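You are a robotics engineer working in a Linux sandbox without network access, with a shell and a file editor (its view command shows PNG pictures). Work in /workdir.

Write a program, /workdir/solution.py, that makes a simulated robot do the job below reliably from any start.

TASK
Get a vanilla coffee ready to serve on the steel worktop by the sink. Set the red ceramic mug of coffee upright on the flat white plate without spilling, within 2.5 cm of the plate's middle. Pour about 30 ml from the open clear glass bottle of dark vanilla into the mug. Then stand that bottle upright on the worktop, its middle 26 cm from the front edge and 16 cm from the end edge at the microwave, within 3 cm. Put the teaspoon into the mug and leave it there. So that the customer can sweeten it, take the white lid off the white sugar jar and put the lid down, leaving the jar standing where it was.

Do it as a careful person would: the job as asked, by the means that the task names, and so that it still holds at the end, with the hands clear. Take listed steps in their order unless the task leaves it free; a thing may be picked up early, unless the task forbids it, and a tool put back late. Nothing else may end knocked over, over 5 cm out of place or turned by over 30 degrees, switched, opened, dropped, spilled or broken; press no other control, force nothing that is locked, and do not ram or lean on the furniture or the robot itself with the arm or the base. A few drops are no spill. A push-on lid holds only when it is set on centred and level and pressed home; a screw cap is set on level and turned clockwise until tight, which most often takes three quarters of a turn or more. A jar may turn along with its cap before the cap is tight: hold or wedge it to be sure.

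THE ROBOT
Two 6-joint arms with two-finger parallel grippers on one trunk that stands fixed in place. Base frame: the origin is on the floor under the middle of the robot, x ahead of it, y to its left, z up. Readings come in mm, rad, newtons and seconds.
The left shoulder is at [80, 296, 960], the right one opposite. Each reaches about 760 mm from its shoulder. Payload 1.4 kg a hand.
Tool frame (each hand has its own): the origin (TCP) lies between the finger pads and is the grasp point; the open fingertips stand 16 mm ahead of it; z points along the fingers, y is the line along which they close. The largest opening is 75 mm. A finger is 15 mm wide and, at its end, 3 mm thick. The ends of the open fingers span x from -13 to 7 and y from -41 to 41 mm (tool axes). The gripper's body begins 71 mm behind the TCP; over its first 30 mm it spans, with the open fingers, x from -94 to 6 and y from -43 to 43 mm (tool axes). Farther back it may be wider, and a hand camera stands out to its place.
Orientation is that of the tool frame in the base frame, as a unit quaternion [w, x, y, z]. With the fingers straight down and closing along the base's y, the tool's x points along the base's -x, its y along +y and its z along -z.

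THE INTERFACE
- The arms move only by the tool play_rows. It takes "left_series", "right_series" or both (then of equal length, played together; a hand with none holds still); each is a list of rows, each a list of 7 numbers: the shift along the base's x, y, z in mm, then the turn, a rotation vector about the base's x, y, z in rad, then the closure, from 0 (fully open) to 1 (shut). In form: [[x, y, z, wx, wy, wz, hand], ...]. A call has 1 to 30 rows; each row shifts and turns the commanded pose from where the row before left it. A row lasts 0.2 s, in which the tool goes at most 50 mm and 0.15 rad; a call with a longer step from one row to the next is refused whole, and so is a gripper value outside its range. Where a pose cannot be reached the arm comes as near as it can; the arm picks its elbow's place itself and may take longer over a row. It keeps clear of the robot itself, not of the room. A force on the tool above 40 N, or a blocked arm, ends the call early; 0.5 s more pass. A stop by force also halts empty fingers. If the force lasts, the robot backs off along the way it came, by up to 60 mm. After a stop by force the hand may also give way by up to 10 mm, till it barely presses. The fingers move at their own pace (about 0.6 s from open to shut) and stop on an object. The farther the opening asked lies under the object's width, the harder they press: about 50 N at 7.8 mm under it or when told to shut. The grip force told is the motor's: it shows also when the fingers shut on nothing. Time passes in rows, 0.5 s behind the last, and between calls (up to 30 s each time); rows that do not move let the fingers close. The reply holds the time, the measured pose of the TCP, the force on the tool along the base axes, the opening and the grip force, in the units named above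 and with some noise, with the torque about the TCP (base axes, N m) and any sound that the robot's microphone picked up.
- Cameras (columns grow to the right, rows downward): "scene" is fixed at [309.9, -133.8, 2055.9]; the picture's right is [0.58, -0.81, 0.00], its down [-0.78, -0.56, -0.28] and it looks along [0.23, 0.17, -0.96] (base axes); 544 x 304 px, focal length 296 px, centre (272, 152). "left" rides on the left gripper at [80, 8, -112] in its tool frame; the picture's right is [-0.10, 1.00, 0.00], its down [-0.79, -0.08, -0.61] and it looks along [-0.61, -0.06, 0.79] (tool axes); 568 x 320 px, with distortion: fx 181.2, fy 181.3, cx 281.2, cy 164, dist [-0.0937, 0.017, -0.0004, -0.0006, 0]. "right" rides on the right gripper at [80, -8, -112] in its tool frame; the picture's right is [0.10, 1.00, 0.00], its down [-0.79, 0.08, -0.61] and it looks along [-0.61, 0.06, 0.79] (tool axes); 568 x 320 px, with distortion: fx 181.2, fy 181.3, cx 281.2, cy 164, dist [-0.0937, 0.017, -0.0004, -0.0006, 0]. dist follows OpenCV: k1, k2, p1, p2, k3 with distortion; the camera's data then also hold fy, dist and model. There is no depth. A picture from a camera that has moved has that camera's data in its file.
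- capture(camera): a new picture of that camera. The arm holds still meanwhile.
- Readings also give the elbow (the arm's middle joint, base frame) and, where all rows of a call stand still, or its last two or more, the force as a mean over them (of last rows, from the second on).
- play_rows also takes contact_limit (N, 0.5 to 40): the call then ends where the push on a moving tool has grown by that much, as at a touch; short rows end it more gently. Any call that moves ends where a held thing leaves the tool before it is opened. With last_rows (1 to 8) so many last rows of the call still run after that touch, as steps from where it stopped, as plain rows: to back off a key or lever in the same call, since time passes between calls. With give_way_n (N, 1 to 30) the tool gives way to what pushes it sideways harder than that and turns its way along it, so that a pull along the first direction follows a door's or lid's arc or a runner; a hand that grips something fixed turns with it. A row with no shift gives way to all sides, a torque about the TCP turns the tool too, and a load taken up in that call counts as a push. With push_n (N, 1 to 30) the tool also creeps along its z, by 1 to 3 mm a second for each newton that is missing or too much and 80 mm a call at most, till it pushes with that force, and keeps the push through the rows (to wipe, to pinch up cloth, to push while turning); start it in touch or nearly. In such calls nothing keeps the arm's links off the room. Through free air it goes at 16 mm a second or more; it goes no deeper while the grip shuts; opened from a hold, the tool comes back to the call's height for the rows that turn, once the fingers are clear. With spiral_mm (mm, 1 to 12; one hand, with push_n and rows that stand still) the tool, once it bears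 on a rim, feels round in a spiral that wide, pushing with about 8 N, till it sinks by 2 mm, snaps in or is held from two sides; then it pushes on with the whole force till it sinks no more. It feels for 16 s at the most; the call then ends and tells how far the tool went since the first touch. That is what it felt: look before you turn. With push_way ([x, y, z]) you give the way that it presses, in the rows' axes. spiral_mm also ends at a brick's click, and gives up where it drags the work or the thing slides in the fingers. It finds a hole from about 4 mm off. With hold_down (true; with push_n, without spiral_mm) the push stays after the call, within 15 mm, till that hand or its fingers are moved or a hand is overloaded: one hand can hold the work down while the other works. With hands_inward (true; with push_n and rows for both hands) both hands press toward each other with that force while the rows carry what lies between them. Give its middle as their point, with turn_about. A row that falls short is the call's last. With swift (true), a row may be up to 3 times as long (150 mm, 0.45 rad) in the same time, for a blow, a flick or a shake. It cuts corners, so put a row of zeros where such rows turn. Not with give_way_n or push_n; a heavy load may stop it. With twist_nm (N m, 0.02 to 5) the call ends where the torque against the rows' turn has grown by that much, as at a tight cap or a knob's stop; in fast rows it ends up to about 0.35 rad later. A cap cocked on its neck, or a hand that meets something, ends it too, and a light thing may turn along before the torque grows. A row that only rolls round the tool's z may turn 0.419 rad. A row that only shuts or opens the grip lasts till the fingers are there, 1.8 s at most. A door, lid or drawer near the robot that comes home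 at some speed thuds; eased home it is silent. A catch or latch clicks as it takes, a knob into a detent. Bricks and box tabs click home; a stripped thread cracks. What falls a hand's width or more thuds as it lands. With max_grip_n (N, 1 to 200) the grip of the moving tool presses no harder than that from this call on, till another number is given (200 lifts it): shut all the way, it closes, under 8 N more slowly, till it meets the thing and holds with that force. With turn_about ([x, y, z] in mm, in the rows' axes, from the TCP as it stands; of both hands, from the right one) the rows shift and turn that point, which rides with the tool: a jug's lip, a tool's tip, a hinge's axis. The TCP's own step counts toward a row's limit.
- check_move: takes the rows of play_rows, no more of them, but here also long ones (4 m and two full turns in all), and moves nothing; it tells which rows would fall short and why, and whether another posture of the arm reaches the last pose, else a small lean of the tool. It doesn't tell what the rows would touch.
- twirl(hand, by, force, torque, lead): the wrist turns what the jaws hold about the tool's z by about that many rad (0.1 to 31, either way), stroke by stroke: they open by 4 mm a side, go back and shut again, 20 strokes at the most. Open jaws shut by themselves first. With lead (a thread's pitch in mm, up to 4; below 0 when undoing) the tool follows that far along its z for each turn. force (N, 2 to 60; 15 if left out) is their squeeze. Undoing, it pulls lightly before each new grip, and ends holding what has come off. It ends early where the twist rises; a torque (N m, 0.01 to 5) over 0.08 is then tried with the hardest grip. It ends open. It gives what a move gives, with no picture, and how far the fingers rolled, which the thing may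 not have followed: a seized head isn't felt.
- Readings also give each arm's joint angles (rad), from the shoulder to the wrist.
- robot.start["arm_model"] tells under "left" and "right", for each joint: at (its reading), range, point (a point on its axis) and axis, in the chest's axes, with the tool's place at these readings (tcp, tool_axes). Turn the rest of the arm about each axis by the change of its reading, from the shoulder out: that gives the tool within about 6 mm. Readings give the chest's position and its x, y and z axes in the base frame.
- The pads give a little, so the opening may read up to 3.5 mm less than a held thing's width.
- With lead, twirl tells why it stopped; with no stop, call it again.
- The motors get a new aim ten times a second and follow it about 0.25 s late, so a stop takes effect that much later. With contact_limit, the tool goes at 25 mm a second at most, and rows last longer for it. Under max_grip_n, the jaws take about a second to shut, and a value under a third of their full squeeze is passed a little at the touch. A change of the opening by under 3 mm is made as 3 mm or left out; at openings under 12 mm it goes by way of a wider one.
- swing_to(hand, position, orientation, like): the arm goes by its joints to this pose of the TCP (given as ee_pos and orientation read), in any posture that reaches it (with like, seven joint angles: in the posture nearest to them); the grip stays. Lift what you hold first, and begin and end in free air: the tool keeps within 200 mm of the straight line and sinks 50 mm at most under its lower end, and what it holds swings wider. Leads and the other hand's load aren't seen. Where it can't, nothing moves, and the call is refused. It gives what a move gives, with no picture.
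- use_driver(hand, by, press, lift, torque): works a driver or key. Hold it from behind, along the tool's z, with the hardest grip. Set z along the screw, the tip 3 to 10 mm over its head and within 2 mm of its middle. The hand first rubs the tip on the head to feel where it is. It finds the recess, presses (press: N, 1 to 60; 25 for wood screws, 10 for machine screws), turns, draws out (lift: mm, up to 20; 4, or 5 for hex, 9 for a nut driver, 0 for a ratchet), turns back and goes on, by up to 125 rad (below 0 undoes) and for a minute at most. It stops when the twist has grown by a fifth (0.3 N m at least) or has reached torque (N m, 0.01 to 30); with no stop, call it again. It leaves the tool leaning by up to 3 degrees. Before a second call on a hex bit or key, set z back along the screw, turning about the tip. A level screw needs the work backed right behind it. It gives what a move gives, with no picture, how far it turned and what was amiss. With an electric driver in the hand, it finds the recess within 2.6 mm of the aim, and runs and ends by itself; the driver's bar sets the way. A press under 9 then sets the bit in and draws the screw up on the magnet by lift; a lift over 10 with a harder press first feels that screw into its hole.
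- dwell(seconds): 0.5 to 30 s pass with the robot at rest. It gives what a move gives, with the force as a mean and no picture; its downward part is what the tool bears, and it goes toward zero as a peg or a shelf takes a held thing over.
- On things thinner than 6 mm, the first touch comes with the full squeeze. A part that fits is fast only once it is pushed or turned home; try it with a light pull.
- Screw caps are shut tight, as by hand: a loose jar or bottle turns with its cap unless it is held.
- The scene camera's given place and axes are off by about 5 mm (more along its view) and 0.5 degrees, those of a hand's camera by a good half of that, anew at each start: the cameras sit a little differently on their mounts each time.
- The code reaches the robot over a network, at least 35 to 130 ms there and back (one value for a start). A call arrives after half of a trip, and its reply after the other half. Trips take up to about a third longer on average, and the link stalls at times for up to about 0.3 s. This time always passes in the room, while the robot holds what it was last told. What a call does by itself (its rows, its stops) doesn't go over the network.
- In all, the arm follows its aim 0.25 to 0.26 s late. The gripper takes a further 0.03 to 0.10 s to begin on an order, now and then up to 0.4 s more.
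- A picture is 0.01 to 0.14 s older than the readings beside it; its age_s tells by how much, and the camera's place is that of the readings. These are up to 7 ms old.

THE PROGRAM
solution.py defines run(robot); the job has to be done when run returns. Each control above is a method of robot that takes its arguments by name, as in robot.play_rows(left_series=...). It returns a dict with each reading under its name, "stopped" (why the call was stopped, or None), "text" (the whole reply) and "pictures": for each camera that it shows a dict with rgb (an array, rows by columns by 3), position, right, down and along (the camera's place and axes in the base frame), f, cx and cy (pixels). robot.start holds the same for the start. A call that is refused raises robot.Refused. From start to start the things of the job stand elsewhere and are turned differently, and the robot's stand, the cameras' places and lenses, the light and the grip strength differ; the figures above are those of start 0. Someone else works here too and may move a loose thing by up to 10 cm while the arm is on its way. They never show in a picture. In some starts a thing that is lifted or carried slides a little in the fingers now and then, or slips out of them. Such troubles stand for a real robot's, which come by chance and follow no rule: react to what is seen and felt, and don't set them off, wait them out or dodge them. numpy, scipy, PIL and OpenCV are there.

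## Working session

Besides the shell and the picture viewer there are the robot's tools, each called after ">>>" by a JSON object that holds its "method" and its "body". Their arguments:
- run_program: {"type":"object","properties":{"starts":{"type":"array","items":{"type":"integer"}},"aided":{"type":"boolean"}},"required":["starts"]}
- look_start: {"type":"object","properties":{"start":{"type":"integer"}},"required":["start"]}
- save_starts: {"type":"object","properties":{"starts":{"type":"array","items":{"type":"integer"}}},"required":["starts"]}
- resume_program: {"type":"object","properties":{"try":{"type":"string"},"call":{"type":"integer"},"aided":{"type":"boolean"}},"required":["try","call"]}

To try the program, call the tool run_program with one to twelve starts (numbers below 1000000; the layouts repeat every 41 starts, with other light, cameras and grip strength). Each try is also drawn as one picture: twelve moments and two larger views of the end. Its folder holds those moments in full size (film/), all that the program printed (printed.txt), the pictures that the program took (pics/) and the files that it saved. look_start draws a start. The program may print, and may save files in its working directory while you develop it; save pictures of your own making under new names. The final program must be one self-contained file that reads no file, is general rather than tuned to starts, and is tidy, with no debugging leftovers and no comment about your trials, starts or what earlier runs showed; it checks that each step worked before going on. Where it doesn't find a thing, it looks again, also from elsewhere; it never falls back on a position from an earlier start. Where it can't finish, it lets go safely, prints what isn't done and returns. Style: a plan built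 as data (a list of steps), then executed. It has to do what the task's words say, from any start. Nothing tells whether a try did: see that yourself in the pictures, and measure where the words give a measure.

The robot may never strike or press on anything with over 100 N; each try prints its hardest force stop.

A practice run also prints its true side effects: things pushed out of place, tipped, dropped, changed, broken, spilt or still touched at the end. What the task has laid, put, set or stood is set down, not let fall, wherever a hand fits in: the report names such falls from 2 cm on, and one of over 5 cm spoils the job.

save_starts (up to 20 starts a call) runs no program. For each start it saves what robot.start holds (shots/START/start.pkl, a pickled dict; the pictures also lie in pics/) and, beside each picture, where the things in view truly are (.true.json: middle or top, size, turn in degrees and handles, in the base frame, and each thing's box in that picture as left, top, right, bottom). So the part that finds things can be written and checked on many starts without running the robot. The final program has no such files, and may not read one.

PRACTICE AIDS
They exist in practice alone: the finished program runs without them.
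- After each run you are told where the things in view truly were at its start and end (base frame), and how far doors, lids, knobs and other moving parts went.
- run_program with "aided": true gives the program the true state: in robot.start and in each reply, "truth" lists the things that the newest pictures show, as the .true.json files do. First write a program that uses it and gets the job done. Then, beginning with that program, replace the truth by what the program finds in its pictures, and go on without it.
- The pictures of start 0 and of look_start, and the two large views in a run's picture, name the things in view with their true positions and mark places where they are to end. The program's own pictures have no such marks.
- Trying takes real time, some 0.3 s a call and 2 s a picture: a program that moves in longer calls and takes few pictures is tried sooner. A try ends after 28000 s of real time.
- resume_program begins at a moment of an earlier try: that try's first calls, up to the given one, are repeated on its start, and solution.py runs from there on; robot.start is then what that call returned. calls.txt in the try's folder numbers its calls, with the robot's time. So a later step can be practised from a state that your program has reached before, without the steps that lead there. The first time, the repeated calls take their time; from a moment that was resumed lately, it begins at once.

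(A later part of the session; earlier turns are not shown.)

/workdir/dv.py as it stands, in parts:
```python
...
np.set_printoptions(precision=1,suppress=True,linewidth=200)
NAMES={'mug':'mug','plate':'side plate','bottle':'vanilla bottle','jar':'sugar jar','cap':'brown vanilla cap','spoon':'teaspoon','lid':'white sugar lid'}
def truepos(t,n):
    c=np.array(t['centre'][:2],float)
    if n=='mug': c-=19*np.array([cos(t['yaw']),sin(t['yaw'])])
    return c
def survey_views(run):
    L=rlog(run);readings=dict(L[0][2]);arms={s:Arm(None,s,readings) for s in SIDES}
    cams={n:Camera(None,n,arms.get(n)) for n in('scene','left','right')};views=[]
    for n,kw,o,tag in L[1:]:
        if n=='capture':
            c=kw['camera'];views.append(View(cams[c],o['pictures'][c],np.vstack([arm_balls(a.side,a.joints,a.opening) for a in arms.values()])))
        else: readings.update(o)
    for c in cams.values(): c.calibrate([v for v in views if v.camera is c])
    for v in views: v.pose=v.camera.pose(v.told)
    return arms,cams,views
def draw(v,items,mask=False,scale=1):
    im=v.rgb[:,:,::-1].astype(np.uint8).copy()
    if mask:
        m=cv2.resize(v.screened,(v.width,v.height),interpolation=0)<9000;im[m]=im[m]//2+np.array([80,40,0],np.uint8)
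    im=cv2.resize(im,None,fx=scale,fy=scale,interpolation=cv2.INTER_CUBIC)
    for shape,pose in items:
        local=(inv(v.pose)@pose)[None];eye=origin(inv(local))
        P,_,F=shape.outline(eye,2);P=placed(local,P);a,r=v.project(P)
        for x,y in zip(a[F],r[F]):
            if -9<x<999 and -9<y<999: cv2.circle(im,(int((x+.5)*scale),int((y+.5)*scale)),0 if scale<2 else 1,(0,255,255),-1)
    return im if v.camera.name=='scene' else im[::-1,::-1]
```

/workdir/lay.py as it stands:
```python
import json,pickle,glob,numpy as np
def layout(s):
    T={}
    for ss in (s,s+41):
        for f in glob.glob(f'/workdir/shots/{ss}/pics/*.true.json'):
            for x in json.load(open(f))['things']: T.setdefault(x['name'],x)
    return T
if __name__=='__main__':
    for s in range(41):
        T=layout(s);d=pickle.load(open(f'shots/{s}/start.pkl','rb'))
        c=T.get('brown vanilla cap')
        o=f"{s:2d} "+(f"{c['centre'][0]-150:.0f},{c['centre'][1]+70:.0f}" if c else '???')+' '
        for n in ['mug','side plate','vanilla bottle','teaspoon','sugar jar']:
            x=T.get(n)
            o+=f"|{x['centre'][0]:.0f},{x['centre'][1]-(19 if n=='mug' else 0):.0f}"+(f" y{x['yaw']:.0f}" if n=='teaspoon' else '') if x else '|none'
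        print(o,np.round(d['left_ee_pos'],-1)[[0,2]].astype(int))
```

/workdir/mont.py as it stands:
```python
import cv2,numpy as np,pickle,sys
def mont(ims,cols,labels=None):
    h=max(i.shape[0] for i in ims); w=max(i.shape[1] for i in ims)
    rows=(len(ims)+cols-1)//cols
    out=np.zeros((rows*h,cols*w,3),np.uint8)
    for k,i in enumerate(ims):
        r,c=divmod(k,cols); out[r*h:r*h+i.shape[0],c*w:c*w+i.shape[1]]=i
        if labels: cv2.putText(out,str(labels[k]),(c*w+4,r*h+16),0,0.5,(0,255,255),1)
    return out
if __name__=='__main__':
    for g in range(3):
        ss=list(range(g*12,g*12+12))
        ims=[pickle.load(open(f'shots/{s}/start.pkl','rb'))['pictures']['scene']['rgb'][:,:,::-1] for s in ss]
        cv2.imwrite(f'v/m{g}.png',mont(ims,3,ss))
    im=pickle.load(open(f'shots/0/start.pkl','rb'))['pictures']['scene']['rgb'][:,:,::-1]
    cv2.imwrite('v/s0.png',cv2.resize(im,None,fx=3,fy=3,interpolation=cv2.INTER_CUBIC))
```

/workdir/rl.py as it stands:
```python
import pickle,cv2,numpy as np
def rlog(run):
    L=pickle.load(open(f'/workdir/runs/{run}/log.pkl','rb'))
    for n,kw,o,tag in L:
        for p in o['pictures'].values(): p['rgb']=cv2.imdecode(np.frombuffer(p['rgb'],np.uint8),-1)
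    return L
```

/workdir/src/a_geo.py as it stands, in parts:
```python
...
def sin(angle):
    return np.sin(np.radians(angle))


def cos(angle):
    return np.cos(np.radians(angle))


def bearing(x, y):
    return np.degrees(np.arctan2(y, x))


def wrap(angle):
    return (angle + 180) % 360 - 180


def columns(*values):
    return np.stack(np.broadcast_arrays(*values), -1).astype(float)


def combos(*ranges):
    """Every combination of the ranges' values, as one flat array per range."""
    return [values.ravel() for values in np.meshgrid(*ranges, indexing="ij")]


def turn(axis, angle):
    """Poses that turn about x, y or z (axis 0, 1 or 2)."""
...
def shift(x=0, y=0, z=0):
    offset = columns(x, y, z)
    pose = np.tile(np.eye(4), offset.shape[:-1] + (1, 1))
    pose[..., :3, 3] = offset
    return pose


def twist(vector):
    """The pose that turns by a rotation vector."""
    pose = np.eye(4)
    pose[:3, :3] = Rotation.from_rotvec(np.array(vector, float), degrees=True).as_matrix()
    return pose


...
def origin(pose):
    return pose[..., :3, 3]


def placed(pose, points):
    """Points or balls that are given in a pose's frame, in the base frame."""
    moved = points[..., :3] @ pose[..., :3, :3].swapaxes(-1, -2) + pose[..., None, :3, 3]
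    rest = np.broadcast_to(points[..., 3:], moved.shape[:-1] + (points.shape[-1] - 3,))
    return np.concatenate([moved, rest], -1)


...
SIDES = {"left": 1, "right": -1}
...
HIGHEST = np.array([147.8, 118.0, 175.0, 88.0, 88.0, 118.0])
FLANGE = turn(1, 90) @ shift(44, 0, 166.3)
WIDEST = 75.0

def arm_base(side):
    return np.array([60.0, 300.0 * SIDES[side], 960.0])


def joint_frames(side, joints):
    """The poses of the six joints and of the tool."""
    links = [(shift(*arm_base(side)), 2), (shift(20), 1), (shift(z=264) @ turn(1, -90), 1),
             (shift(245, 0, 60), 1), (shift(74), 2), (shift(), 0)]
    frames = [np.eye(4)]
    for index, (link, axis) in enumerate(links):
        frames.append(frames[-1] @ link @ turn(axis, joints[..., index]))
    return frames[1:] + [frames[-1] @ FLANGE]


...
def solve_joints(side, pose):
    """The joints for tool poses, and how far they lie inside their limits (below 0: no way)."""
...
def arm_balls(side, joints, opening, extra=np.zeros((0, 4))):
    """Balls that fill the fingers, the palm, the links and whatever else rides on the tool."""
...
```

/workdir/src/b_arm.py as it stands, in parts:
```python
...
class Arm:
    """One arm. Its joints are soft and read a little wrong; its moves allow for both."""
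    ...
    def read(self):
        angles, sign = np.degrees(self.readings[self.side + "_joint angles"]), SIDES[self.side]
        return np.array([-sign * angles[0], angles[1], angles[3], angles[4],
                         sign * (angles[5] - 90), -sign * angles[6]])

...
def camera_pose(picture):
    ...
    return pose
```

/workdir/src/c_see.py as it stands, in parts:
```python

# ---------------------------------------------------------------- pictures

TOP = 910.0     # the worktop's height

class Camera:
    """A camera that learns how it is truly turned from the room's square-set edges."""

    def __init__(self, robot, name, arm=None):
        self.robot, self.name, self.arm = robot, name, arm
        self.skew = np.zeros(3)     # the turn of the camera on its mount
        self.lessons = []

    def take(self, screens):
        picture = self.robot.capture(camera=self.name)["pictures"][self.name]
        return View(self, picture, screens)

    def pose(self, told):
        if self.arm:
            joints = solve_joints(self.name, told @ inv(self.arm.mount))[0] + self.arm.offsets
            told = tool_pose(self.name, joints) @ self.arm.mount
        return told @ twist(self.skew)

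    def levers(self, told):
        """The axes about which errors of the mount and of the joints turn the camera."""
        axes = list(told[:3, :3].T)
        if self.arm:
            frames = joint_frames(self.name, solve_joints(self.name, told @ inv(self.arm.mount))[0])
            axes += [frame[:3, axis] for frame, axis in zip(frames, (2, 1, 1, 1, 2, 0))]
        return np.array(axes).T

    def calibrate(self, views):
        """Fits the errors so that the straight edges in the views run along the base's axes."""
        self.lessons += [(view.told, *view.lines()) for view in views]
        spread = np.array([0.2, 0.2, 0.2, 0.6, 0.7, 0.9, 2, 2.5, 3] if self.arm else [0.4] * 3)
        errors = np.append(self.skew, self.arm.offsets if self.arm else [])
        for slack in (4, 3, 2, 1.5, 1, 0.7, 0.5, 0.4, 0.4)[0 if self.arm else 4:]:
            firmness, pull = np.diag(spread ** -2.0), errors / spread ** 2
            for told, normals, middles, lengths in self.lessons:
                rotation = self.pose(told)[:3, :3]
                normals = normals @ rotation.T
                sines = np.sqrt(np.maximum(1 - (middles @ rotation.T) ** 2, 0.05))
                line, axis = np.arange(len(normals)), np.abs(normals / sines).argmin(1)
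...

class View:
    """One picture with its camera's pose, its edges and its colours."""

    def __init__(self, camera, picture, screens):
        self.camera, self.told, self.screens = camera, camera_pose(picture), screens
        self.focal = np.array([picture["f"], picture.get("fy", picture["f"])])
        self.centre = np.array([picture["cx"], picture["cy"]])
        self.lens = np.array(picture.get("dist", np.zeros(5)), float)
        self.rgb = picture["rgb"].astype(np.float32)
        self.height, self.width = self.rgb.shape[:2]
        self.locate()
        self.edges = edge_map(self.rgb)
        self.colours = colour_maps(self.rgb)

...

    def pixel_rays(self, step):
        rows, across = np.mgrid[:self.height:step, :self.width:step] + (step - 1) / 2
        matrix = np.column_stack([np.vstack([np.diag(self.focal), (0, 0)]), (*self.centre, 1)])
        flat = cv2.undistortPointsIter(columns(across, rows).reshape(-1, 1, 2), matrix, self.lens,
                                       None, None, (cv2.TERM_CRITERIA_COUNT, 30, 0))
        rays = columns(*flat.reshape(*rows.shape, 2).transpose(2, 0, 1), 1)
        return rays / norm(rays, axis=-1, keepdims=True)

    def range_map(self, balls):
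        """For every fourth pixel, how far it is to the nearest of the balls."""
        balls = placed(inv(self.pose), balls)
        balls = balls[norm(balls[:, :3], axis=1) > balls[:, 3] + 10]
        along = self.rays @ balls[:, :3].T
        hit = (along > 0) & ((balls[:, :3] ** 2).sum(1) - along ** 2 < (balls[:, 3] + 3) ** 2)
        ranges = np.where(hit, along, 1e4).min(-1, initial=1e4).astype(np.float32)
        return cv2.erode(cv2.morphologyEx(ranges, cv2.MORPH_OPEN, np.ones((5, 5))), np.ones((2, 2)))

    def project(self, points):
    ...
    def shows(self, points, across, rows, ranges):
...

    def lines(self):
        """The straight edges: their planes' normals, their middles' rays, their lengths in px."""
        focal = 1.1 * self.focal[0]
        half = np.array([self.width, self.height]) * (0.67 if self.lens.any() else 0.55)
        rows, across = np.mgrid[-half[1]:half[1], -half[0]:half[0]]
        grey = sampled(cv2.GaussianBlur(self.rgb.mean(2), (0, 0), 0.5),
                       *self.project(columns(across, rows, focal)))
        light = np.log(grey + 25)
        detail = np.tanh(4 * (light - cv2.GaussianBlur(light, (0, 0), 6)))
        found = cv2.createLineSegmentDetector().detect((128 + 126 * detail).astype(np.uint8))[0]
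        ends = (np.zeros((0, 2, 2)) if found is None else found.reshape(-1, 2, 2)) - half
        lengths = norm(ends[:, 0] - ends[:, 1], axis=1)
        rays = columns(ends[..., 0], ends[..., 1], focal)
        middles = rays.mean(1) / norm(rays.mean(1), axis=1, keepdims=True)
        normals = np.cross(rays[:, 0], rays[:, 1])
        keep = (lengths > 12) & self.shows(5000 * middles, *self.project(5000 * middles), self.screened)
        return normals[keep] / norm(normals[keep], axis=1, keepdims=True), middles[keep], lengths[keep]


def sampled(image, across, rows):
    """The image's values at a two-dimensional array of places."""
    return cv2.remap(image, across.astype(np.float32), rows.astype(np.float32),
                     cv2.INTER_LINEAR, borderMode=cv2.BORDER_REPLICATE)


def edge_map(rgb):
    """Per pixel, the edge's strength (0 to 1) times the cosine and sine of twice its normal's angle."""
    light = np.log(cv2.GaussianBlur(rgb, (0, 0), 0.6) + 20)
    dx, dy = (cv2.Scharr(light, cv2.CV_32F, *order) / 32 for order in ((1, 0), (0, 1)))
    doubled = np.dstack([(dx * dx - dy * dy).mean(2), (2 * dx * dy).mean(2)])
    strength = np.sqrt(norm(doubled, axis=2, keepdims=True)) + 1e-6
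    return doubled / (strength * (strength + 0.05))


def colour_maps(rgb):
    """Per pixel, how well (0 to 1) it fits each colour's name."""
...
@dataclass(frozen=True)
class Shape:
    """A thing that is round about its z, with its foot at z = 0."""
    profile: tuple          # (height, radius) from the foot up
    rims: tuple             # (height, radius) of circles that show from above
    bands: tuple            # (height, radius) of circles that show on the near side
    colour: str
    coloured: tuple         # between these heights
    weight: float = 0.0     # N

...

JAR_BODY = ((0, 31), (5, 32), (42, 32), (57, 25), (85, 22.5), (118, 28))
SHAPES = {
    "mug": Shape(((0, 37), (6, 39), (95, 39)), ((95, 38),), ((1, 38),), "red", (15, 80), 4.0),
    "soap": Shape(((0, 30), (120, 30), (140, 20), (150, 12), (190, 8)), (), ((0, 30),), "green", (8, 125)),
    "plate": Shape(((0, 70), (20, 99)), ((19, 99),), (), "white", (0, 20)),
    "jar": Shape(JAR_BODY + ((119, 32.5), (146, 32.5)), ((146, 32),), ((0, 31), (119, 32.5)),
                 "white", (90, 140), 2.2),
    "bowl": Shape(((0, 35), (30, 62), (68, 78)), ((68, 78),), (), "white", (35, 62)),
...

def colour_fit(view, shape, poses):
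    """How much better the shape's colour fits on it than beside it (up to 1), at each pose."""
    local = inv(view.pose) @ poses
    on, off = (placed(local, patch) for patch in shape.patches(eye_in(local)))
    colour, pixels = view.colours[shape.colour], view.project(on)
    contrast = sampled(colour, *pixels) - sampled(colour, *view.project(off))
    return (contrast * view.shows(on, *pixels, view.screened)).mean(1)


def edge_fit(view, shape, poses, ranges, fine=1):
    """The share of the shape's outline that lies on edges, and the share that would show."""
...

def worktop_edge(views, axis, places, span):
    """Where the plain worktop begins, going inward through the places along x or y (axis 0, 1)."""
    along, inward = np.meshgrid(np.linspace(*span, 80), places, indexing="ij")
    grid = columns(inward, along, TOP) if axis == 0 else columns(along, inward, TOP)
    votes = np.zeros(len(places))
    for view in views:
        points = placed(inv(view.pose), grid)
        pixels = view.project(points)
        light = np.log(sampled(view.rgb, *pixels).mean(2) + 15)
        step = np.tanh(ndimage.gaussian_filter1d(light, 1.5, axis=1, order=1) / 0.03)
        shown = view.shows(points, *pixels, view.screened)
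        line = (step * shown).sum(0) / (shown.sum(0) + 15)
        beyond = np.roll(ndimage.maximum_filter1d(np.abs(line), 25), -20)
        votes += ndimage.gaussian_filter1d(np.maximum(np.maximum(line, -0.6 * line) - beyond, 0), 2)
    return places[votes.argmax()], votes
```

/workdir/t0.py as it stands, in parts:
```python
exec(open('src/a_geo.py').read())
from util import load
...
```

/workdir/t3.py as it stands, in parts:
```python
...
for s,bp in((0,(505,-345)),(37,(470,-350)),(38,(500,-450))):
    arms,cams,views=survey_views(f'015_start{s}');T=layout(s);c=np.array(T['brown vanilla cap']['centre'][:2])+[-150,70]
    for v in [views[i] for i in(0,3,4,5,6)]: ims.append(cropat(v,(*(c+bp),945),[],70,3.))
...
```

View /workdir/v/a.png

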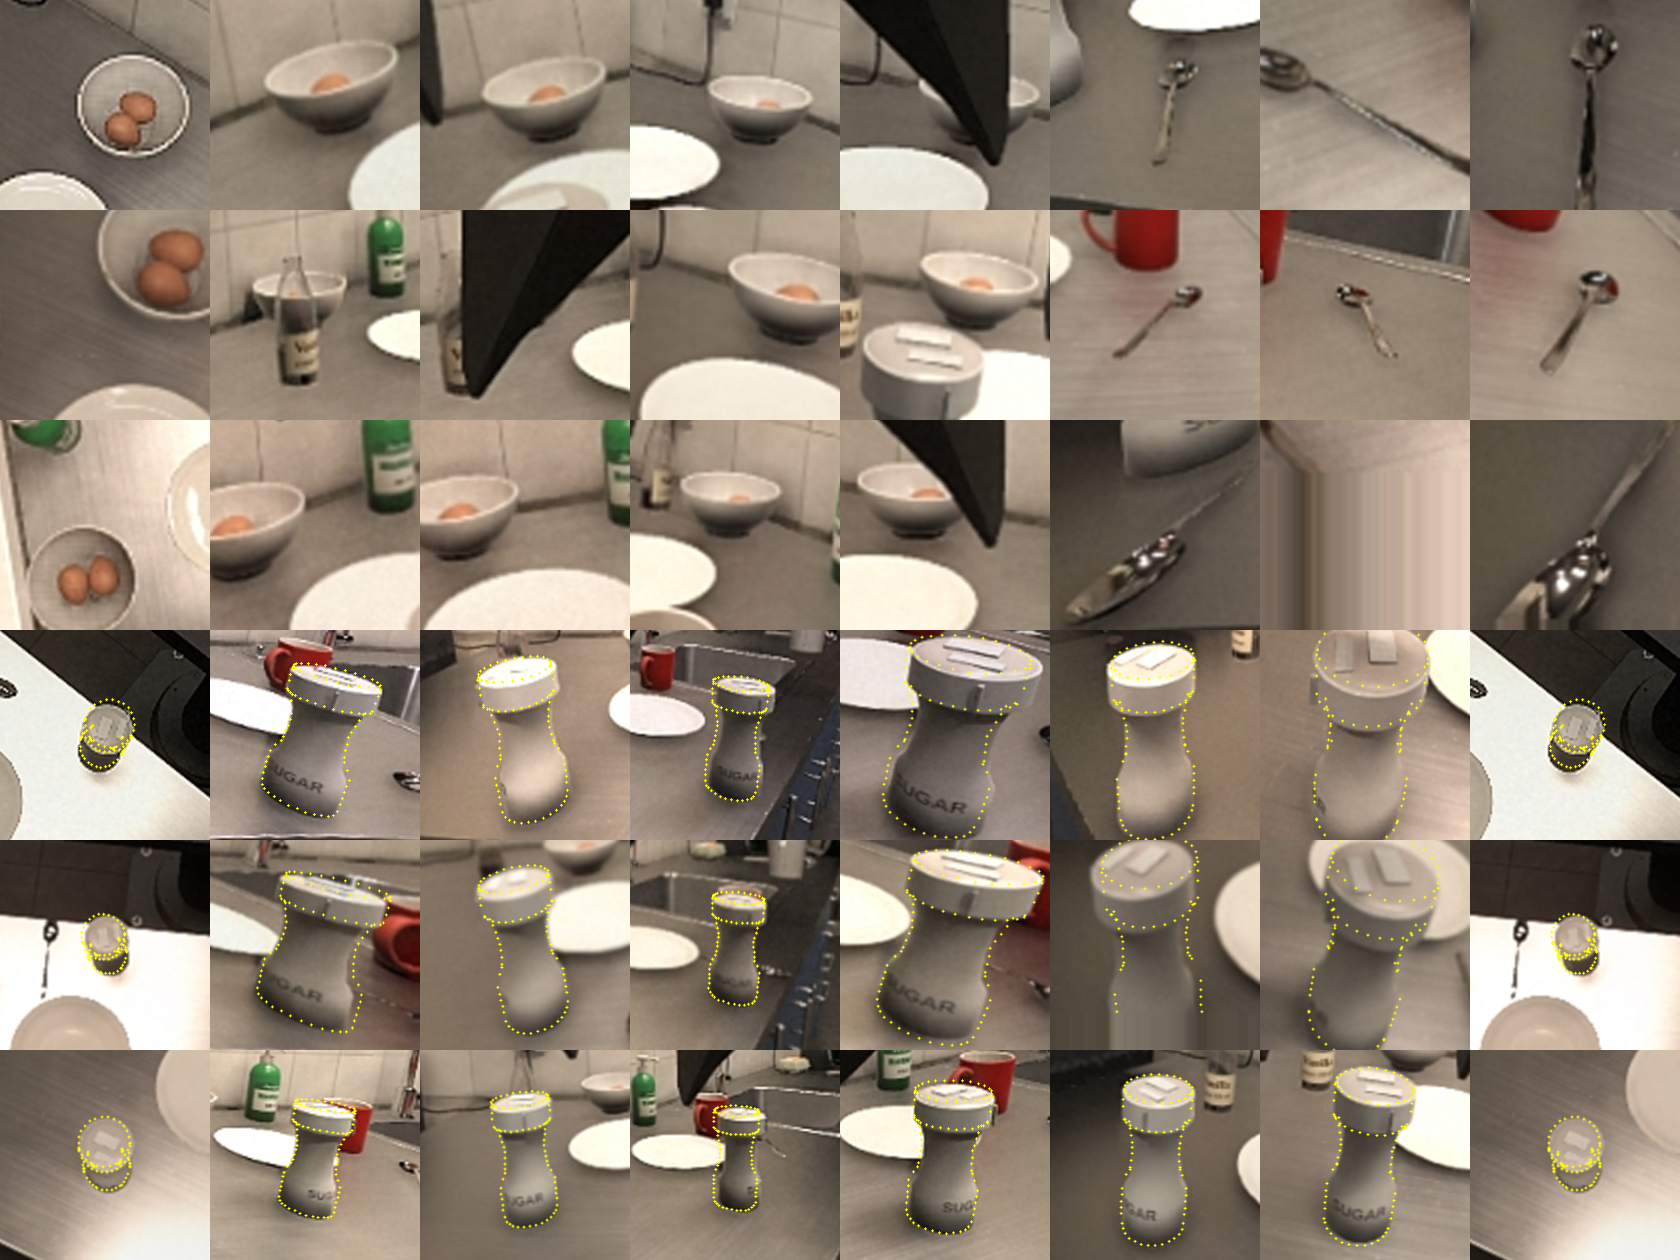

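```bash
cd /workdir; python - <<'E'
s=open('src/c_see.py').read()
a=s.index('class Camera:');b=s.index('class View:')
s=s[:a]+'''class Camera:
    """A camera and its errors: its turn and shift on the mount, then its arm's joint offsets."""

    def __init__(self, name, arm=None):
        self.name, self.arm = name, arm
        self.spread = np.array([0.2] * 3 + [2] * 3 + [0.6, 0.7, 0.9, 2, 2.5, 3] if arm else
                               [0.4] * 3 + [4, 4, 8])
        self.errors = np.zeros(len(self.spread))

    def correct(self, change):
        self.errors = self.errors + change
        if self.arm:
            self.arm.offsets = self.errors[6:]

    def locate(self, told):
        """The true pose for a told one, and how each error turns it and shifts it."""
        frames = []
        if self.arm:
            joints = solve_joints(self.name, told @ inv(self.arm.mount))[0] + self.arm.offsets
            frames = joint_frames(self.name, joints)
            told = frames[-1] @ self.arm.mount
        pose = told @ shift(*self.errors[3:6]) @ twist(self.errors[:3])
        axes = [frame[:3, axis] for frame, axis in zip(frames, JOINT_AXES)]
        swings = [np.radians(np.cross(axis, origin(pose) - origin(frame)))
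                  for axis, frame in zip(axes, frames)]
        return (pose, np.column_stack([pose[:3, :3], np.zeros((3, 3))] + axes),
                np.column_stack([np.zeros((3, 3)), pose[:3, :3]] + swings))


'''+s[b:]
a=s.index('        self.camera, self.told, self.screens');b=s.index('    def pixel_rays')
s=s[:a]+'''        self.camera, self.told = camera, camera_pose(picture)
        self.focal = np.array([picture["f"], picture.get("fy", picture["f"])])
        self.centre = np.array([picture["cx"], picture["cy"]])
        self.lens = np.array(picture.get("dist", np.zeros(5)), float)
        self.rgb = picture["rgb"].astype(np.float32)
        self.height, self.width = self.rgb.shape[:2]
        self.locate()
        self.rays = self.pixel_rays(4)
        self.screened = self.range_map(screens)
        self.edges, busy = edge_map(self.rgb)
        self.colours = colour_maps(self.rgb) | {"busy": busy}
        self.segments = self.lines()

    def locate(self):
        self.pose, self.turns, self.shifts = self.camera.locate(self.told)

'''+s[b:]
a=s.index('def sampled(')
s=s[:a]+'''    def squareness(self, slack):
        """The turn by which the straight edges miss the base's axes, and how firmly they tell it."""
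        normals, middles, lengths = self.segments
        normals = normals @ self.pose[:3, :3].T
        sines = np.sqrt(np.maximum(1 - (middles @ self.pose[:3, :3].T) ** 2, 0.05))
        line, axis = np.arange(len(normals)), np.abs(normals / sines).argmin(1)
        miss = np.degrees(normals / sines)[line, axis]
        slope = np.cross(normals, np.eye(3)[axis]) / sines[line, axis, None]
        weight = (np.minimum(lengths, 120) / 19 / (1 + (miss / np.hypot(slack, 15 / lengths)) ** 2)) ** 2
        doubt = inv(slope.T @ (slope * weight[:, None]) + 1e-6 * np.eye(3))
        return doubt @ slope.T @ (weight * miss), inv(doubt + 0.25 ** 2 * np.eye(3))


'''+s[a:]
s=s.replace('middles[keep], lengths[keep]\n\n\n','middles[keep], lengths[keep]\n\n')
s=s.replace('''    """Per pixel, the edge's strength (0 to 1) times the cosine and sine of twice its normal's angle."""''','''    """Per pixel, the edge's strength times (cos, sin) of twice its normal's angle; and the strength."""''')
s=s.replace('''    return doubled / (strength * (strength + 0.05))
''','''    sharp = doubled / (strength * (strength + 0.035))
    return 0.6 * sharp + 0.6 * cv2.GaussianBlur(sharp, (0, 0), 1.8), (strength / (strength + 0.06))[..., 0]
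''')
s=s.replace('''class Shape:''','''class Round:''').replace('Shape(','Round(')
a=s.index('JAR_BODY =')
s=s[:a]+'''class Spoon:
    """The teaspoon: its bowl's middle is over the origin and its handle runs along -x."""
    # Along, half width and height of its edge, from the bowl's tip to the handle's end.
    edge = np.array([(22, 0, 8), (19, 6.5, 8), (11, 12, 8), (-1, 14.5, 8), (-12, 12.5, 9), (-21, 5, 11),
                     (-30, 2.5, 13), (-50, 2.7, 12), (-70, 3.5, 9), (-90, 4.5, 6), (-112, 5.5, 3),
                     (-118, 2, 3)], float)
    height, radius, colour, weight = 14, 15, "busy", 0.2

    def at(self, along):
        return np.array([np.interp(-along, -self.edge[:, 0], column) for column in self.edge.T]).T

    def balls(self):
        along, width, height = self.at(np.array([12, 0, -12, *range(-28, -119, -11)])).T
        return columns(along, 0, np.maximum(height - 2, width * 0.8), np.maximum(width * 0.8, 4))

    def outline(self, eye, fine):
        along = np.concatenate([np.linspace(21, -19, 5 * fine), np.linspace(-30, -114, 8 * fine)])
        sides = np.array([(1, 1, 1), (1, -1, 1)])[:, None]
        points = (self.at(along) * sides).reshape(-1, 3)
        tangents = ((self.at(along + 1) - self.at(along - 1)) * sides).reshape(-1, 3)
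        return points, tangents / norm(tangents, axis=1)[:, None], np.ones((len(eye), len(points)))

    def patches(self, eye):
        angles = np.arange(0, 360, 45)
        return (columns(size * cos(angles), size * sin(angles), 7) for size in (11, 34))


'''+s[a:]
s=s.replace('''"white", (90, 140), 2.2),''','''None, (90, 140), 2.2),''').replace('''    "cap": Round(((0, 14.5), (16, 14.5)), ((16, 14.5),), ((0, 14.5),), "dark", (0, 16)),
''','''    "cap": Round(((0, 14.5), (16, 14.5)), ((16, 14.5),), ((0, 14.5),), "dark", (0, 16)),
    "spoon": Spoon(),
''')
s=s.replace('''    """How much better the shape's colour fits on it than beside it (up to 1), at each pose."""
''','''    """How much better the shape's colour fits on it than beside it (up to 1), at each pose."""
    if not shape.colour:
        return np.zeros(len(poses))
''').replace('def colour_fit(view, shape, poses):','def colour_fit(view, shape, poses, ranges):').replace('view.shows(on, *pixels, view.screened)','view.shows(on, *pixels, ranges)')
a=s.index('def worktop_edge')
s=s[:a]+'''def best_fit(score, spread, rounds=6, count=120):
    """The parameters that score best, sought by narrowing a cloud of trials around zero."""
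    random = np.random.default_rng(0)
    middle, cloud = np.zeros(len(spread)), np.diag(np.square(spread, dtype=float))
    for _ in range(rounds):
        trials = random.multivariate_normal(middle, cloud, count)
        best = trials[np.argsort(-score(trials))[:count // 8]]
        cloud = 0.8 * (best - middle).T @ (best - middle) / len(best) + 0.03 * cloud
        middle = best.mean(0)
    return middle


'''+s[a:]
open('src/c_see.py','w').write(s)
g=open('src/a_geo.py').read()
g=g.replace('''WIDEST = 75.0''','''JOINT_AXES = (2, 1, 1, 1, 2, 0)
WIDEST = 75.0''').replace('''    links = [(shift(*arm_base(side)), 2), (shift(20), 1), (shift(z=264) @ turn(1, -90), 1),
             (shift(245, 0, 60), 1), (shift(74), 2), (shift(), 0)]
    frames = [np.eye(4)]
    for index, (link, axis) in enumerate(links):
''','''    frames = [shift(*arm_base(side))]
    for index, (link, axis) in enumerate(zip(LINKS, JOINT_AXES)):
''').replace('FLANGE =','LINKS = (shift(), shift(20), shift(z=264) @ turn(1, -90), shift(245, 0, 60), shift(74), shift())\nFLANGE =',1)
open('src/a_geo.py','w').write(g)
E
cat > src/d_world.py <<'E'


# ---------------------------------------------------------------- what stands where

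@dataclass(eq=False)
class Thing:
    """A thing for as long as it stays in one place."""
    name: str
    pose: np.ndarray
    sightings: list = field(default_factory=list)     # (view, its middle in the camera's frame)
    shadows: dict = field(default_factory=dict)       # view: range map

    @property
    def shape(self):
        return SHAPES[self.name]

    @property
    def middle(self):
        return origin(self.pose @ shift(z=self.shape.height / 2))

    def balls(self):
        return placed(self.pose, self.shape.balls())


class World:
    """Keeps the cameras' errors and the things' places in agreement with all pictures."""

    def __init__(self, robot, arms):
        self.robot, self.arms = robot, arms
        self.cameras = {name: Camera(name, arms.get(name)) for name in ("scene", *arms)}
        self.views, self.things, self.landmarks = [], {}, []
        self.corner = None      # where the worktop's front edge meets its end edge

    def take(self, name):
        picture = self.robot.capture(camera=name)["pictures"][name]
        screens = np.vstack([arm_balls(arm.side, arm.joints, arm.opening) for arm in self.arms.values()])
        self.views.append(View(self.cameras[name], picture, screens))
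        return self.views[-1]

    def put(self, name, pose):
        self.things[name] = Thing(name, pose)
        self.landmarks.append(self.things[name])
        return self.things[name]

    def adjust(self, slacks=(0.5, 0.4, 0.4)):
        """Corrects the cameras and the things' places together, by robust least squares."""
        cameras = list(self.cameras.values())
        ends = np.cumsum([0] + [len(camera.errors) for camera in cameras])
        slots = {camera: slice(*ends[index:index + 2]) for index, camera in enumerate(cameras)}
        seen = [thing for thing in self.landmarks if thing.sightings]
        spread = np.concatenate([camera.spread for camera in cameras] + [np.full(2 * len(seen), 15.0)])
        for slack in slacks:
            errors = np.concatenate([camera.errors for camera in cameras] + [np.zeros(2 * len(seen))])
            terms = []
            for view in self.views:
                slope = np.zeros((3, len(spread)))
                slope[:, slots[view.camera]] = view.turns
                terms.append((slope, *view.squareness(slack)))
            for index, thing in enumerate(seen):
                for view, sighting in thing.sightings:
                    ray = view.pose[:3, :3] @ sighting
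                    slope = np.zeros((3, len(spread)))
                    slope[:, slots[view.camera]] = view.shifts + np.radians(np.cross(view.turns.T, ray).T)
                    slope[:2, ends[-1] + 2 * index:][:, :2] = -np.eye(2)
                    miss, firm = origin(view.pose) + ray - thing.middle, firmness(view, thing, ray)
                    terms.append((slope, miss, firm / (1 + miss @ firm @ miss / 9)))
            change = -np.linalg.solve(
                np.diag(spread ** -2) + sum(slope.T @ firm @ slope for slope, _, firm in terms),
                errors / spread ** 2 + sum(slope.T @ firm @ miss for slope, miss, firm in terms))
            for camera in cameras:
                camera.correct(change[slots[camera]])
            for thing, step in zip(seen, change[ends[-1]:].reshape(-1, 2)):
                thing.pose = shift(*step) @ thing.pose
            for view in self.views:
                view.locate()

    def ranges(self, view, name):
        """The view's range map of the arms and of all things but the named one."""
        others = [thing for thing in self.things.values() if thing.name != name]
        for thing in others:
            if view not in thing.shadows:
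                thing.shadows[view] = view.range_map(thing.balls())
        return np.min([view.screened] + [thing.shadows[view] for thing in others], axis=0)

    def scorer(self, name, views, fine=1):
        """A function that tells how well the views bear out the thing at each of some poses."""
        shape, ranges = SHAPES[name], [self.ranges(view, name) for view in views]

        def score(poses):
            fit, shown = np.sum([edge_fit(view, shape, poses, screen, fine)
                                 for view, screen in zip(views, ranges)], axis=0)
            colour = sum(colour_fit(view, shape, poses, screen) for view, screen in zip(views, ranges))
            return (fit + 0.5 * colour) / (shown + 0.25 + 0.1 * len(views))
        return score

    def search(self, name, views, low, high, level=TOP):
        """The best pose for a thing between two corners of the worktop, and its score."""
        shape, score = SHAPES[name], self.scorer(name, views)
        x, y = combos(*(np.arange(start, end, 6.0) for start, end in zip(low, high)))
        free = np.ones(len(x), bool)
        for other in self.things.values():
            if other.name != name and abs(other.pose[2, 3] - level) < 2:
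                apart = np.hypot(x - other.pose[0, 3], y - other.pose[1, 3])
                free &= apart > 0.8 * (shape.radius + other.shape.radius)
        poses = shift(x[free], y[free], level)
        if shape.colour:
            colour = sum(colour_fit(view, shape, poses, self.ranges(view, name)) for view in views)
            poses = poses[np.argsort(-colour)[:120 if name == "spoon" else 2000]]
        if name == "spoon":
            poses = (poses[:, None] @ turn(2, np.arange(0, 360, 6))).reshape(-1, 4, 4)
        scores = np.concatenate([score(part) for part in np.array_split(poses, len(poses) // 2000 + 1)])
        found = []
        for _ in range(4):
            pose = poses[scores.argmax()]
            scores[norm(origin(poses) - origin(pose), axis=1) < 20] = -1
            found.append(self.polish(name, views, pose))
        self.dbg = sorted(found, key=lambda pair: -pair[1])
        return max(found, key=lambda pair: pair[1])

    def polish(self, name, views, pose, spread=4.0):
        score = self.scorer(name, views, 2)

        def moved(trials):
            return shift(*trials.T[:2]) @ pose @ turn(2, trials.T[2] * (name == "spoon"))
        pose = moved(best_fit(lambda trials: score(moved(trials)), [spread] * 3, 4, 64))
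        return pose, score(pose[None])[0]

    def sight(self, thing, view, spread=5.0):
        """Notes where this one view puts the thing's middle, if it shows enough of it."""
        ranges, shape = self.ranges(view, thing.name), thing.shape
        if edge_fit(view, shape, thing.pose[None], ranges)[1][0] < 0.6:
            return None

        def score(steps):
            poses = shift(*steps.T) @ thing.pose
            fit, shown = edge_fit(view, shape, poses, ranges, 2)
            return (fit / np.maximum(shown, 0.6) + 0.3 * colour_fit(view, shape, poses, ranges)
                    - 0.004 * ((steps / spread) ** 2).sum(1))
        step = best_fit(score, [spread] * 3)
        self.dbg = score(step[None])[0]
        if score(step[None])[0] < 0.3:
            return None
        thing.sightings.append((view, placed(inv(view.pose), thing.middle[None] + step)[0]))
        return thing.middle + step

    def find_corner(self, views):
        front = worktop_edge(views, 0, np.arange(200, 700, 2.0), (-400, 200))[0]
        end = worktop_edge(views, 1, np.arange(820, 0, -2.0), (front + 10, front + 400))[0]
        self.corner = np.array([front, end])


def firmness(view, thing, ray):
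    """How firmly a sighting along this ray fixes a thing: well across the ray, less along it."""
    distance = norm(ray)
    pixel = distance / view.focal[0]
    across = np.hypot(0.5 * pixel, 0.7)
    along = np.hypot(0.5 * pixel / thing.shape.radius, 0.015) * distance
    lengthwise = np.outer(ray, ray) / distance ** 2
    return (np.eye(3) - lengthwise) / across ** 2 + lengthwise / along ** 2
E
python - <<'E'
s=open('/workdir/dv.py').read()
a=s.index('def survey_views');b=s.index('def draw')
s=s[:a]+'''class Feed:
    def capture(self,camera): return self.o
def survey_views(run):
    L=rlog(run);readings=dict(L[0][2]);arms={s:Arm(None,s,readings) for s in SIDES};f=Feed();w=World(f,arms)
    for n,kw,o,tag in L[1:]:
        if n=='capture': f.o=o;w.take(kw['camera'])
        else: readings.update(o)
    w.adjust((4,3,2,1.5,1,.7,.5,.4))
    return w
'''+s[b:]
s=s.replace("    return c\n","    if n=='spoon': c+=48*np.array([cos(t['yaw']),sin(t['yaw'])])\n    return c\n",1).replace("P=placed(local,P);a,r","P=placed(local,P);F=F>0;a,r")
open('/workdir/dv.py','w').write(s)
E
cat > t2.py <<'E'
from dv import *
runs=sys.argv[1:] or [f'015_start{s}' for s in(0,2,6,8,9,17,25,30,34,37,38)]
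W={}
for r in runs:
    w=survey_views(r);T=layout(int(r.split('start')[1])%41);t=time.time();views=w.views
    c=np.array(T['brown vanilla cap']['centre'][:2])+[-150,70]
    w.find_corner(views);sc={}
    for n in SHAPES:
        pose,s=w.search(n,views,w.corner+[0,-850],w.corner+[610,0]);sc[n]=(s,max([0]+[b for a,b in w.dbg if norm(origin(a)-origin(pose))>30]))
        th=w.put(n,pose)
        if n in('mug','soap','plate','jar','bottle'):
            for v in views: w.sight(th,v)
            w.adjust()
    w.find_corner(views)
    out=r[9:]+' %s'%(w.corner-c)
    for n,th in w.things.items():
        p=th.pose[:2,3]
        out+=f'|{n[:3]} {sc[n][0]:.2f}/{sc[n][1]:.2f} {len(th.sightings)} '+(str((p-truepos(T[NAMES[n]],n)).round().astype(int)) if n in NAMES else str((p-c).astype(int)))
    print(out,'%.0f'%wrap(bearing(*th.pose[:2,0])-T['teaspoon']['yaw']),'%.0fs'%(time.time()-t),flush=True)
E
python t2.py
```

```text
0 [ 2. -4.]|mug 0.79/0.00 7 [ 3 -1]|soa 0.51/0.19 6 [ 554 -602]|pla 0.92/0.00 7 [2 0]|jar 0.47/0.13 7 [1 0]|bow 0.21/0.19 0 [  55 -431]|bot 0.37/0.00 7 [ 1 -1]|cap 0.44/0.41 0 [-2 -2]|spo 0.60/0.54 0 [417 408] 70 8s
2 [-4.  0.]|mug 0.83/0.00 7 [-4  0]|soa 0.47/0.00 6 [ 541 -601]|pla 0.98/0.00 7 [-4  0]|jar 0.45/0.12 7 [-5  0]|bow 0.21/0.21 0 [ 398 -649]|bot 0.32/0.10 3 [-2  0]|cap 0.48/0.42 0 [-6 -2]|spo 0.62/0.53 0 [-4  1] -0 8s
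6 [ 8. -4.]|mug 0.77/0.00 7 [ 7 -1]|soa 0.49/0.18 6 [ 549 -600]|pla 0.83/0.00 7 [ 6 -3]|jar 0.44/0.12 7 [ 6 -5]|bow 0.27/0.25 0 [ 436 -569]|bot 0.28/0.09 3 [ 6 -3]|cap 0.73/0.39 0 [ 4 -4]|spo 0.50/0.47 0 [10 -1] -3 8s
8 [-6. -2.]|mug 0.90/0.00 7 [-6 -3]|soa 0.46/0.00 4 [ 546 -604]|pla 0.91/0.00 7 [-5 -2]|jar 0.48/0.13 7 [-6 -1]|bow 0.23/0.22 0 [  32 -815]|bot 0.42/0.00 6 [-4 -2]|cap 0.53/0.43 0 [ 364 -535]|spo 0.58/0.51 0 [-5  0] 2 8s
9 [ 6. 10.]|mug 0.75/0.00 6 [3 6]|soa 0.47/0.20 5 [ 555 -592]|pla 0.95/0.00 7 [2 4]|jar 0.38/0.14 7 [4 4]|bow 0.22/0.20 0 [ 141 -702]|bot 0.28/0.09 2 [-3 -2]|cap 0.45/0.38 0 [ 377 -517]|spo 0.55/0.49 0 [3 5] 0 7s
17 [-8.  0.]|mug 0.77/0.00 7 [-9  1]|soa 0.36/0.13 4 [ 533 -598]|pla 0.79/0.00 7 [-9  0]|jar 0.44/0.13 7 [-10  -1]|bow 0.29/0.21 0 [ 408 -662]|bot 0.39/0.09 5 [-10   2]|cap 0.56/0.45 0 [-10   1]|spo 0.64/0.51 0 [-9 -2] -1 8s
25 [-10.  -4.]|mug 0.57/0.00 3 [-9  1]|soa 0.30/0.15 3 [ 531 -599]|pla 0.80/0.00 7 [-10  -1]|jar 0.42/0.13 7 [-11   0]|bow 0.20/0.20 0 [  47 -671]|bot 0.24/0.12 2 [-8 -2]|cap 0.64/0.43 0 [-10  -2]|spo 0.62/0.55 0 [ 558 -162] 60 8s
30 [-2.  2.]|mug 0.86/0.00 7 [-3  1]|soa 0.46/0.00 6 [ 545 -601]|pla 0.97/0.00 7 [-3  1]|jar 0.45/0.11 7 [-5  1]|bow 0.27/0.27 0 [ 411 -665]|bot 0.33/0.00 3 [-3  1]|cap 0.64/0.41 0 [-6  2]|spo 0.52/0.51 0 [-3  2] 2 7s
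34 [ 8. -6.]|mug 0.81/0.00 7 [ 8 -5]|soa 0.51/0.00 6 [ 557 -606]|pla 1.00/0.00 7 [ 8 -4]|jar 0.49/0.11 7 [ 6 -6]|bow 0.23/0.22 0 [ 425 -681]|bot 0.38/0.12 6 [ 7 -6]|cap 0.46/0.42 0 [ 385 -534]|spo 0.53/0.46 0 [ 6 -5] 1 8s
37 [-2.  2.]|mug 0.72/0.00 7 [-1  0]|soa 0.52/0.14 7 [ 544 -600]|pla 0.83/0.00 7 [-1  0]|jar 0.44/0.13 7 [-3  1]|bow 0.23/0.23 0 [ 419 -564]|bot 0.32/0.12 5 [1 1]|cap 0.61/0.38 0 [-4  1]|spo 0.53/0.45 0 [-1 -2] 0 9s
38 [8. 2.]|mug 0.70/0.00 7 [8 1]|soa 0.57/0.00 6 [ 553 -598]|pla 0.82/0.00 7 [7 2]|jar 0.46/0.00 7 [5 2]|bow 0.17/0.17 0 [  78 -638]|bot 0.27/0.00 3 [6 0]|cap 0.47/0.44 0 [3 0]|spo 0.61/0.51 0 [528 426] -100 9s
```

```bash
cd /workdir; cat > t4.py <<'E'
from dv import *
Ws=[]
for s in(0,2,8,30,34,37,38,17):
    w=survey_views(f'015_start{s}');T=layout(s);views=w.views;w.find_corner(views)
    for n in('mug','soap','plate','jar','bottle'):
        th=w.put(n,w.search(n,views,w.corner+[0,-850],w.corner+[610,0])[0])
        for v in views: w.sight(th,v)
        w.adjust()
    print(s,*[c.errors for c in w.cameras.values()])
    Ws.append((s,w))
    w.robot=None
pickle.dump(Ws,open('ws.pkl','wb'),protocol=5) if 0 else None
def fitshape(name,make,p0,sp,xy):
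    R=[[w.ranges(v,name) for v in w.views] for s,w in Ws]
    def sc(p):
        sh=make(p);return np.mean([(lambda a:a[0]/(a[1]+.5))(np.sum([edge_fit(v,sh,P[None],r,2) for v,r in zip(w.views,rr)],axis=0))[0] for (s,w),rr,P in zip(Ws,R,xy)])
    d=best_fit(lambda t:np.array([sc(p0+x) for x in t]),sp,5,48);return p0+d,sc(p0),sc(p0+d)
mk=lambda p:Round(((0,p[0]),(8,p[0]),(p[4]*.5,p[1]),(p[4]*.75,p[2]),(p[4],p[3])),((p[4],p[3]),),((0,p[0]),),None,(35,60))
p=np.array([30,52,64,70,62.])
for it in range(2):
    SHAPES['bowl']=mk(p);xy=[]
    for s,w in Ws:
        P,sc=w.search('bowl',w.views,w.corner+[300,-700],w.corner+[610,0]);xy.append(P);print((P[:2,3]-w.corner).round(),round(sc,2),end=' ')
    p,a,b=fitshape('bowl',mk,p,[4,4,3,3,4],xy);print('\n',p,a,b)
for name,mk,p,sp in[('plate',lambda p:Round(((0,70),(20,99)),((p[0],p[1]),),(),'white',(0,20)),[19,99],[2,2]),
  ('mug',lambda p:Round(((0,p[0]),(6,p[1]),(95,p[2])),((p[3],p[4]),),((1,p[0]),),'red',(0,20)),[37,39,39,95,38],[1]*5),
  ('soap',lambda p:Round(((0,p[0]),(p[1],p[0]),(p[2],20),(p[3],12),(190,8)),(),((0,p[0]),),'red',(0,20)),[30,120,140,152],[3,8,6,6]),
  ('bottle',lambda p:Round(((0,24),(4,p[0]),(90,p[0]),(110,p[1]),(128,p[2]),(140,p[3]),(154,p[3])),((154,11),),((1,24),(p[4],25),(p[5],25)),'red',(0,20)),[25,22,15,11,19,70],[1,1,1,1,2,2]),
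  ('jar',lambda p:Round(((0,31),(5,p[0]),(42,p[0]),(57,p[1]),(85,p[2]),(118,p[3]),(119,p[4]),(146,p[4])),((p[5],p[4]),),((0,p[0]-1),(p[6],p[4])),'red',(0,20)),[32,25,22.5,28,32.5,146,119],[1]*7)]:
    print(name,*fitshape(name,mk,np.array(p,float),sp,[w.things[name].pose for s,w in Ws]))
E
python t4.py
```

```text
0 [-0.2 -0.5 -0.1 -1.1  2.2  1.3] [-0.1 -0.   0.1 -2.2  1.1 -1.4 -0.8  0.1 -0.7 -1.3  2.6  2.8] [ 0.1  0.1 -0.   2.9  0.7 -3.3  0.1  0.5 -0.8  0.7 -1.3 -3.3]
2 [-0.2  0.1 -0.2  0.4  0.5 -1.7] [-0.2 -0.   0.  -1.   0.4 -1.2  0.   0.3 -0.6  1.   1.6 -1. ] [-0.4 -0.1 -0.   0.2  1.3  1.7 -0.2  0.5 -0.3  1.7 -0.8  3.8]
8 [-0.2  0.3 -0.4  0.3  2.2  3.4] [-0.1  0.   0.  -0.8 -0.  -1.7 -0.2  0.2 -0.2  1.2  0.4  2.7] [-0.2  0.  -0.   1.3  1.  -0.8 -0.   0.6 -0.8  1.4 -0.1 -2.8]
30 [ 0.4  0.3  0.1 -0.1 -3.  10.5] [-0.1 -0.  -0.   0.1 -0.8 -0.6  0.7  0.6 -0.2  1.5  0.3 -2. ] [-0.1 -0.1 -0.1  0.9  0.1 -2.9 -1.1  0.5 -0.   1.3  1.9 -1. ]
34 [-0.   0.1  0.3  3.9  2.1  4. ] [ 0.   0.2  0.2 -1.5 -2.5 -3.1  0.8  0.2 -0.7 -2.2 -2.7  0.1] [ 0.   0.2  0.1 -0.7  0.3 -1.4 -1.2  1.  -0.5  1.3  0.2 -1.6]
37 [ 0.  -0.3 -0.2 -1.7 -0.3  7.5] [ 0.2  0.  -0.   1.7  0.7 -3.1  0.4  0.8 -0.4  2.3  0.8  2.1] [-0.  -0.1 -0.1  1.8 -0.2 -0.3 -0.4  0.2 -0.3 -0.2 -0.5  0.9]
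38 [-0.1  0.   0.2 -1.7  1.1  3.1] [-0.  -0.  -0.  -0.1  1.  -1.3  0.2  0.6 -1.4  0.1  0.6 -1.1] [-0.2  0.  -0.   1.8 -0.2 -3.6  0.4  0.3 -0.9 -0.8 -0.9 -0.3]
17 [ 0.4  0.3 -0.1  2.4 -4.5  0.1] [ 0.2 -0.1 -0.1  1.  -0.1 -3.1  0.   0.8  0.   3.8  2.  -0.1] [-0.2  0.  -0.   1.5 -0.7 -1.7  0.4  0.  -0.1  2.1 -1.  -0.7]
[ 500. -377.] 0.4 [ 448. -473.] 0.4 [ 448. -461.] 0.41 [ 447. -418.] 0.41 [ 454. -354.] 0.42 [ 544. -380.] 0.38 [ 542. -380.] 0.42 [ 439. -467.] 0.42 
 [35.9 62.  69.3 75.2 66.4] 0.43548083520403896 0.5159459117498524
[ 498. -380.] 0.5 [ 448. -471.] 0.51 [ 447. -462.] 0.47 [ 447. -417.] 0.52 [ 453. -357.] 0.52 [ 548. -379.] 0.46 [ 541. -380.] 0.47 [ 441. -466.] 0.51 
 [35.9 62.7 69.3 75.3 66.3] 0.5310673756676665 0.5312440158533731
plate [ 19.4 100.1] 0.7638078700392585 0.7716985841378152
mug [35.3 35.9 39.8 94.8 37.7] 0.6123541933478953 0.638783338444028
soap [ 32.8 123.4 141.1 153.5] 0.37243385988165334 0.4116939497202789
bottle [24.8 22.  15.2 11.7 18.6 70.3] 0.2833001136922212 0.2842235590527517
jar [ 31.5  24.1  22.4  28.2  33.1 144.1 119.6] 0.515606618807755 0.5384676954138023
```

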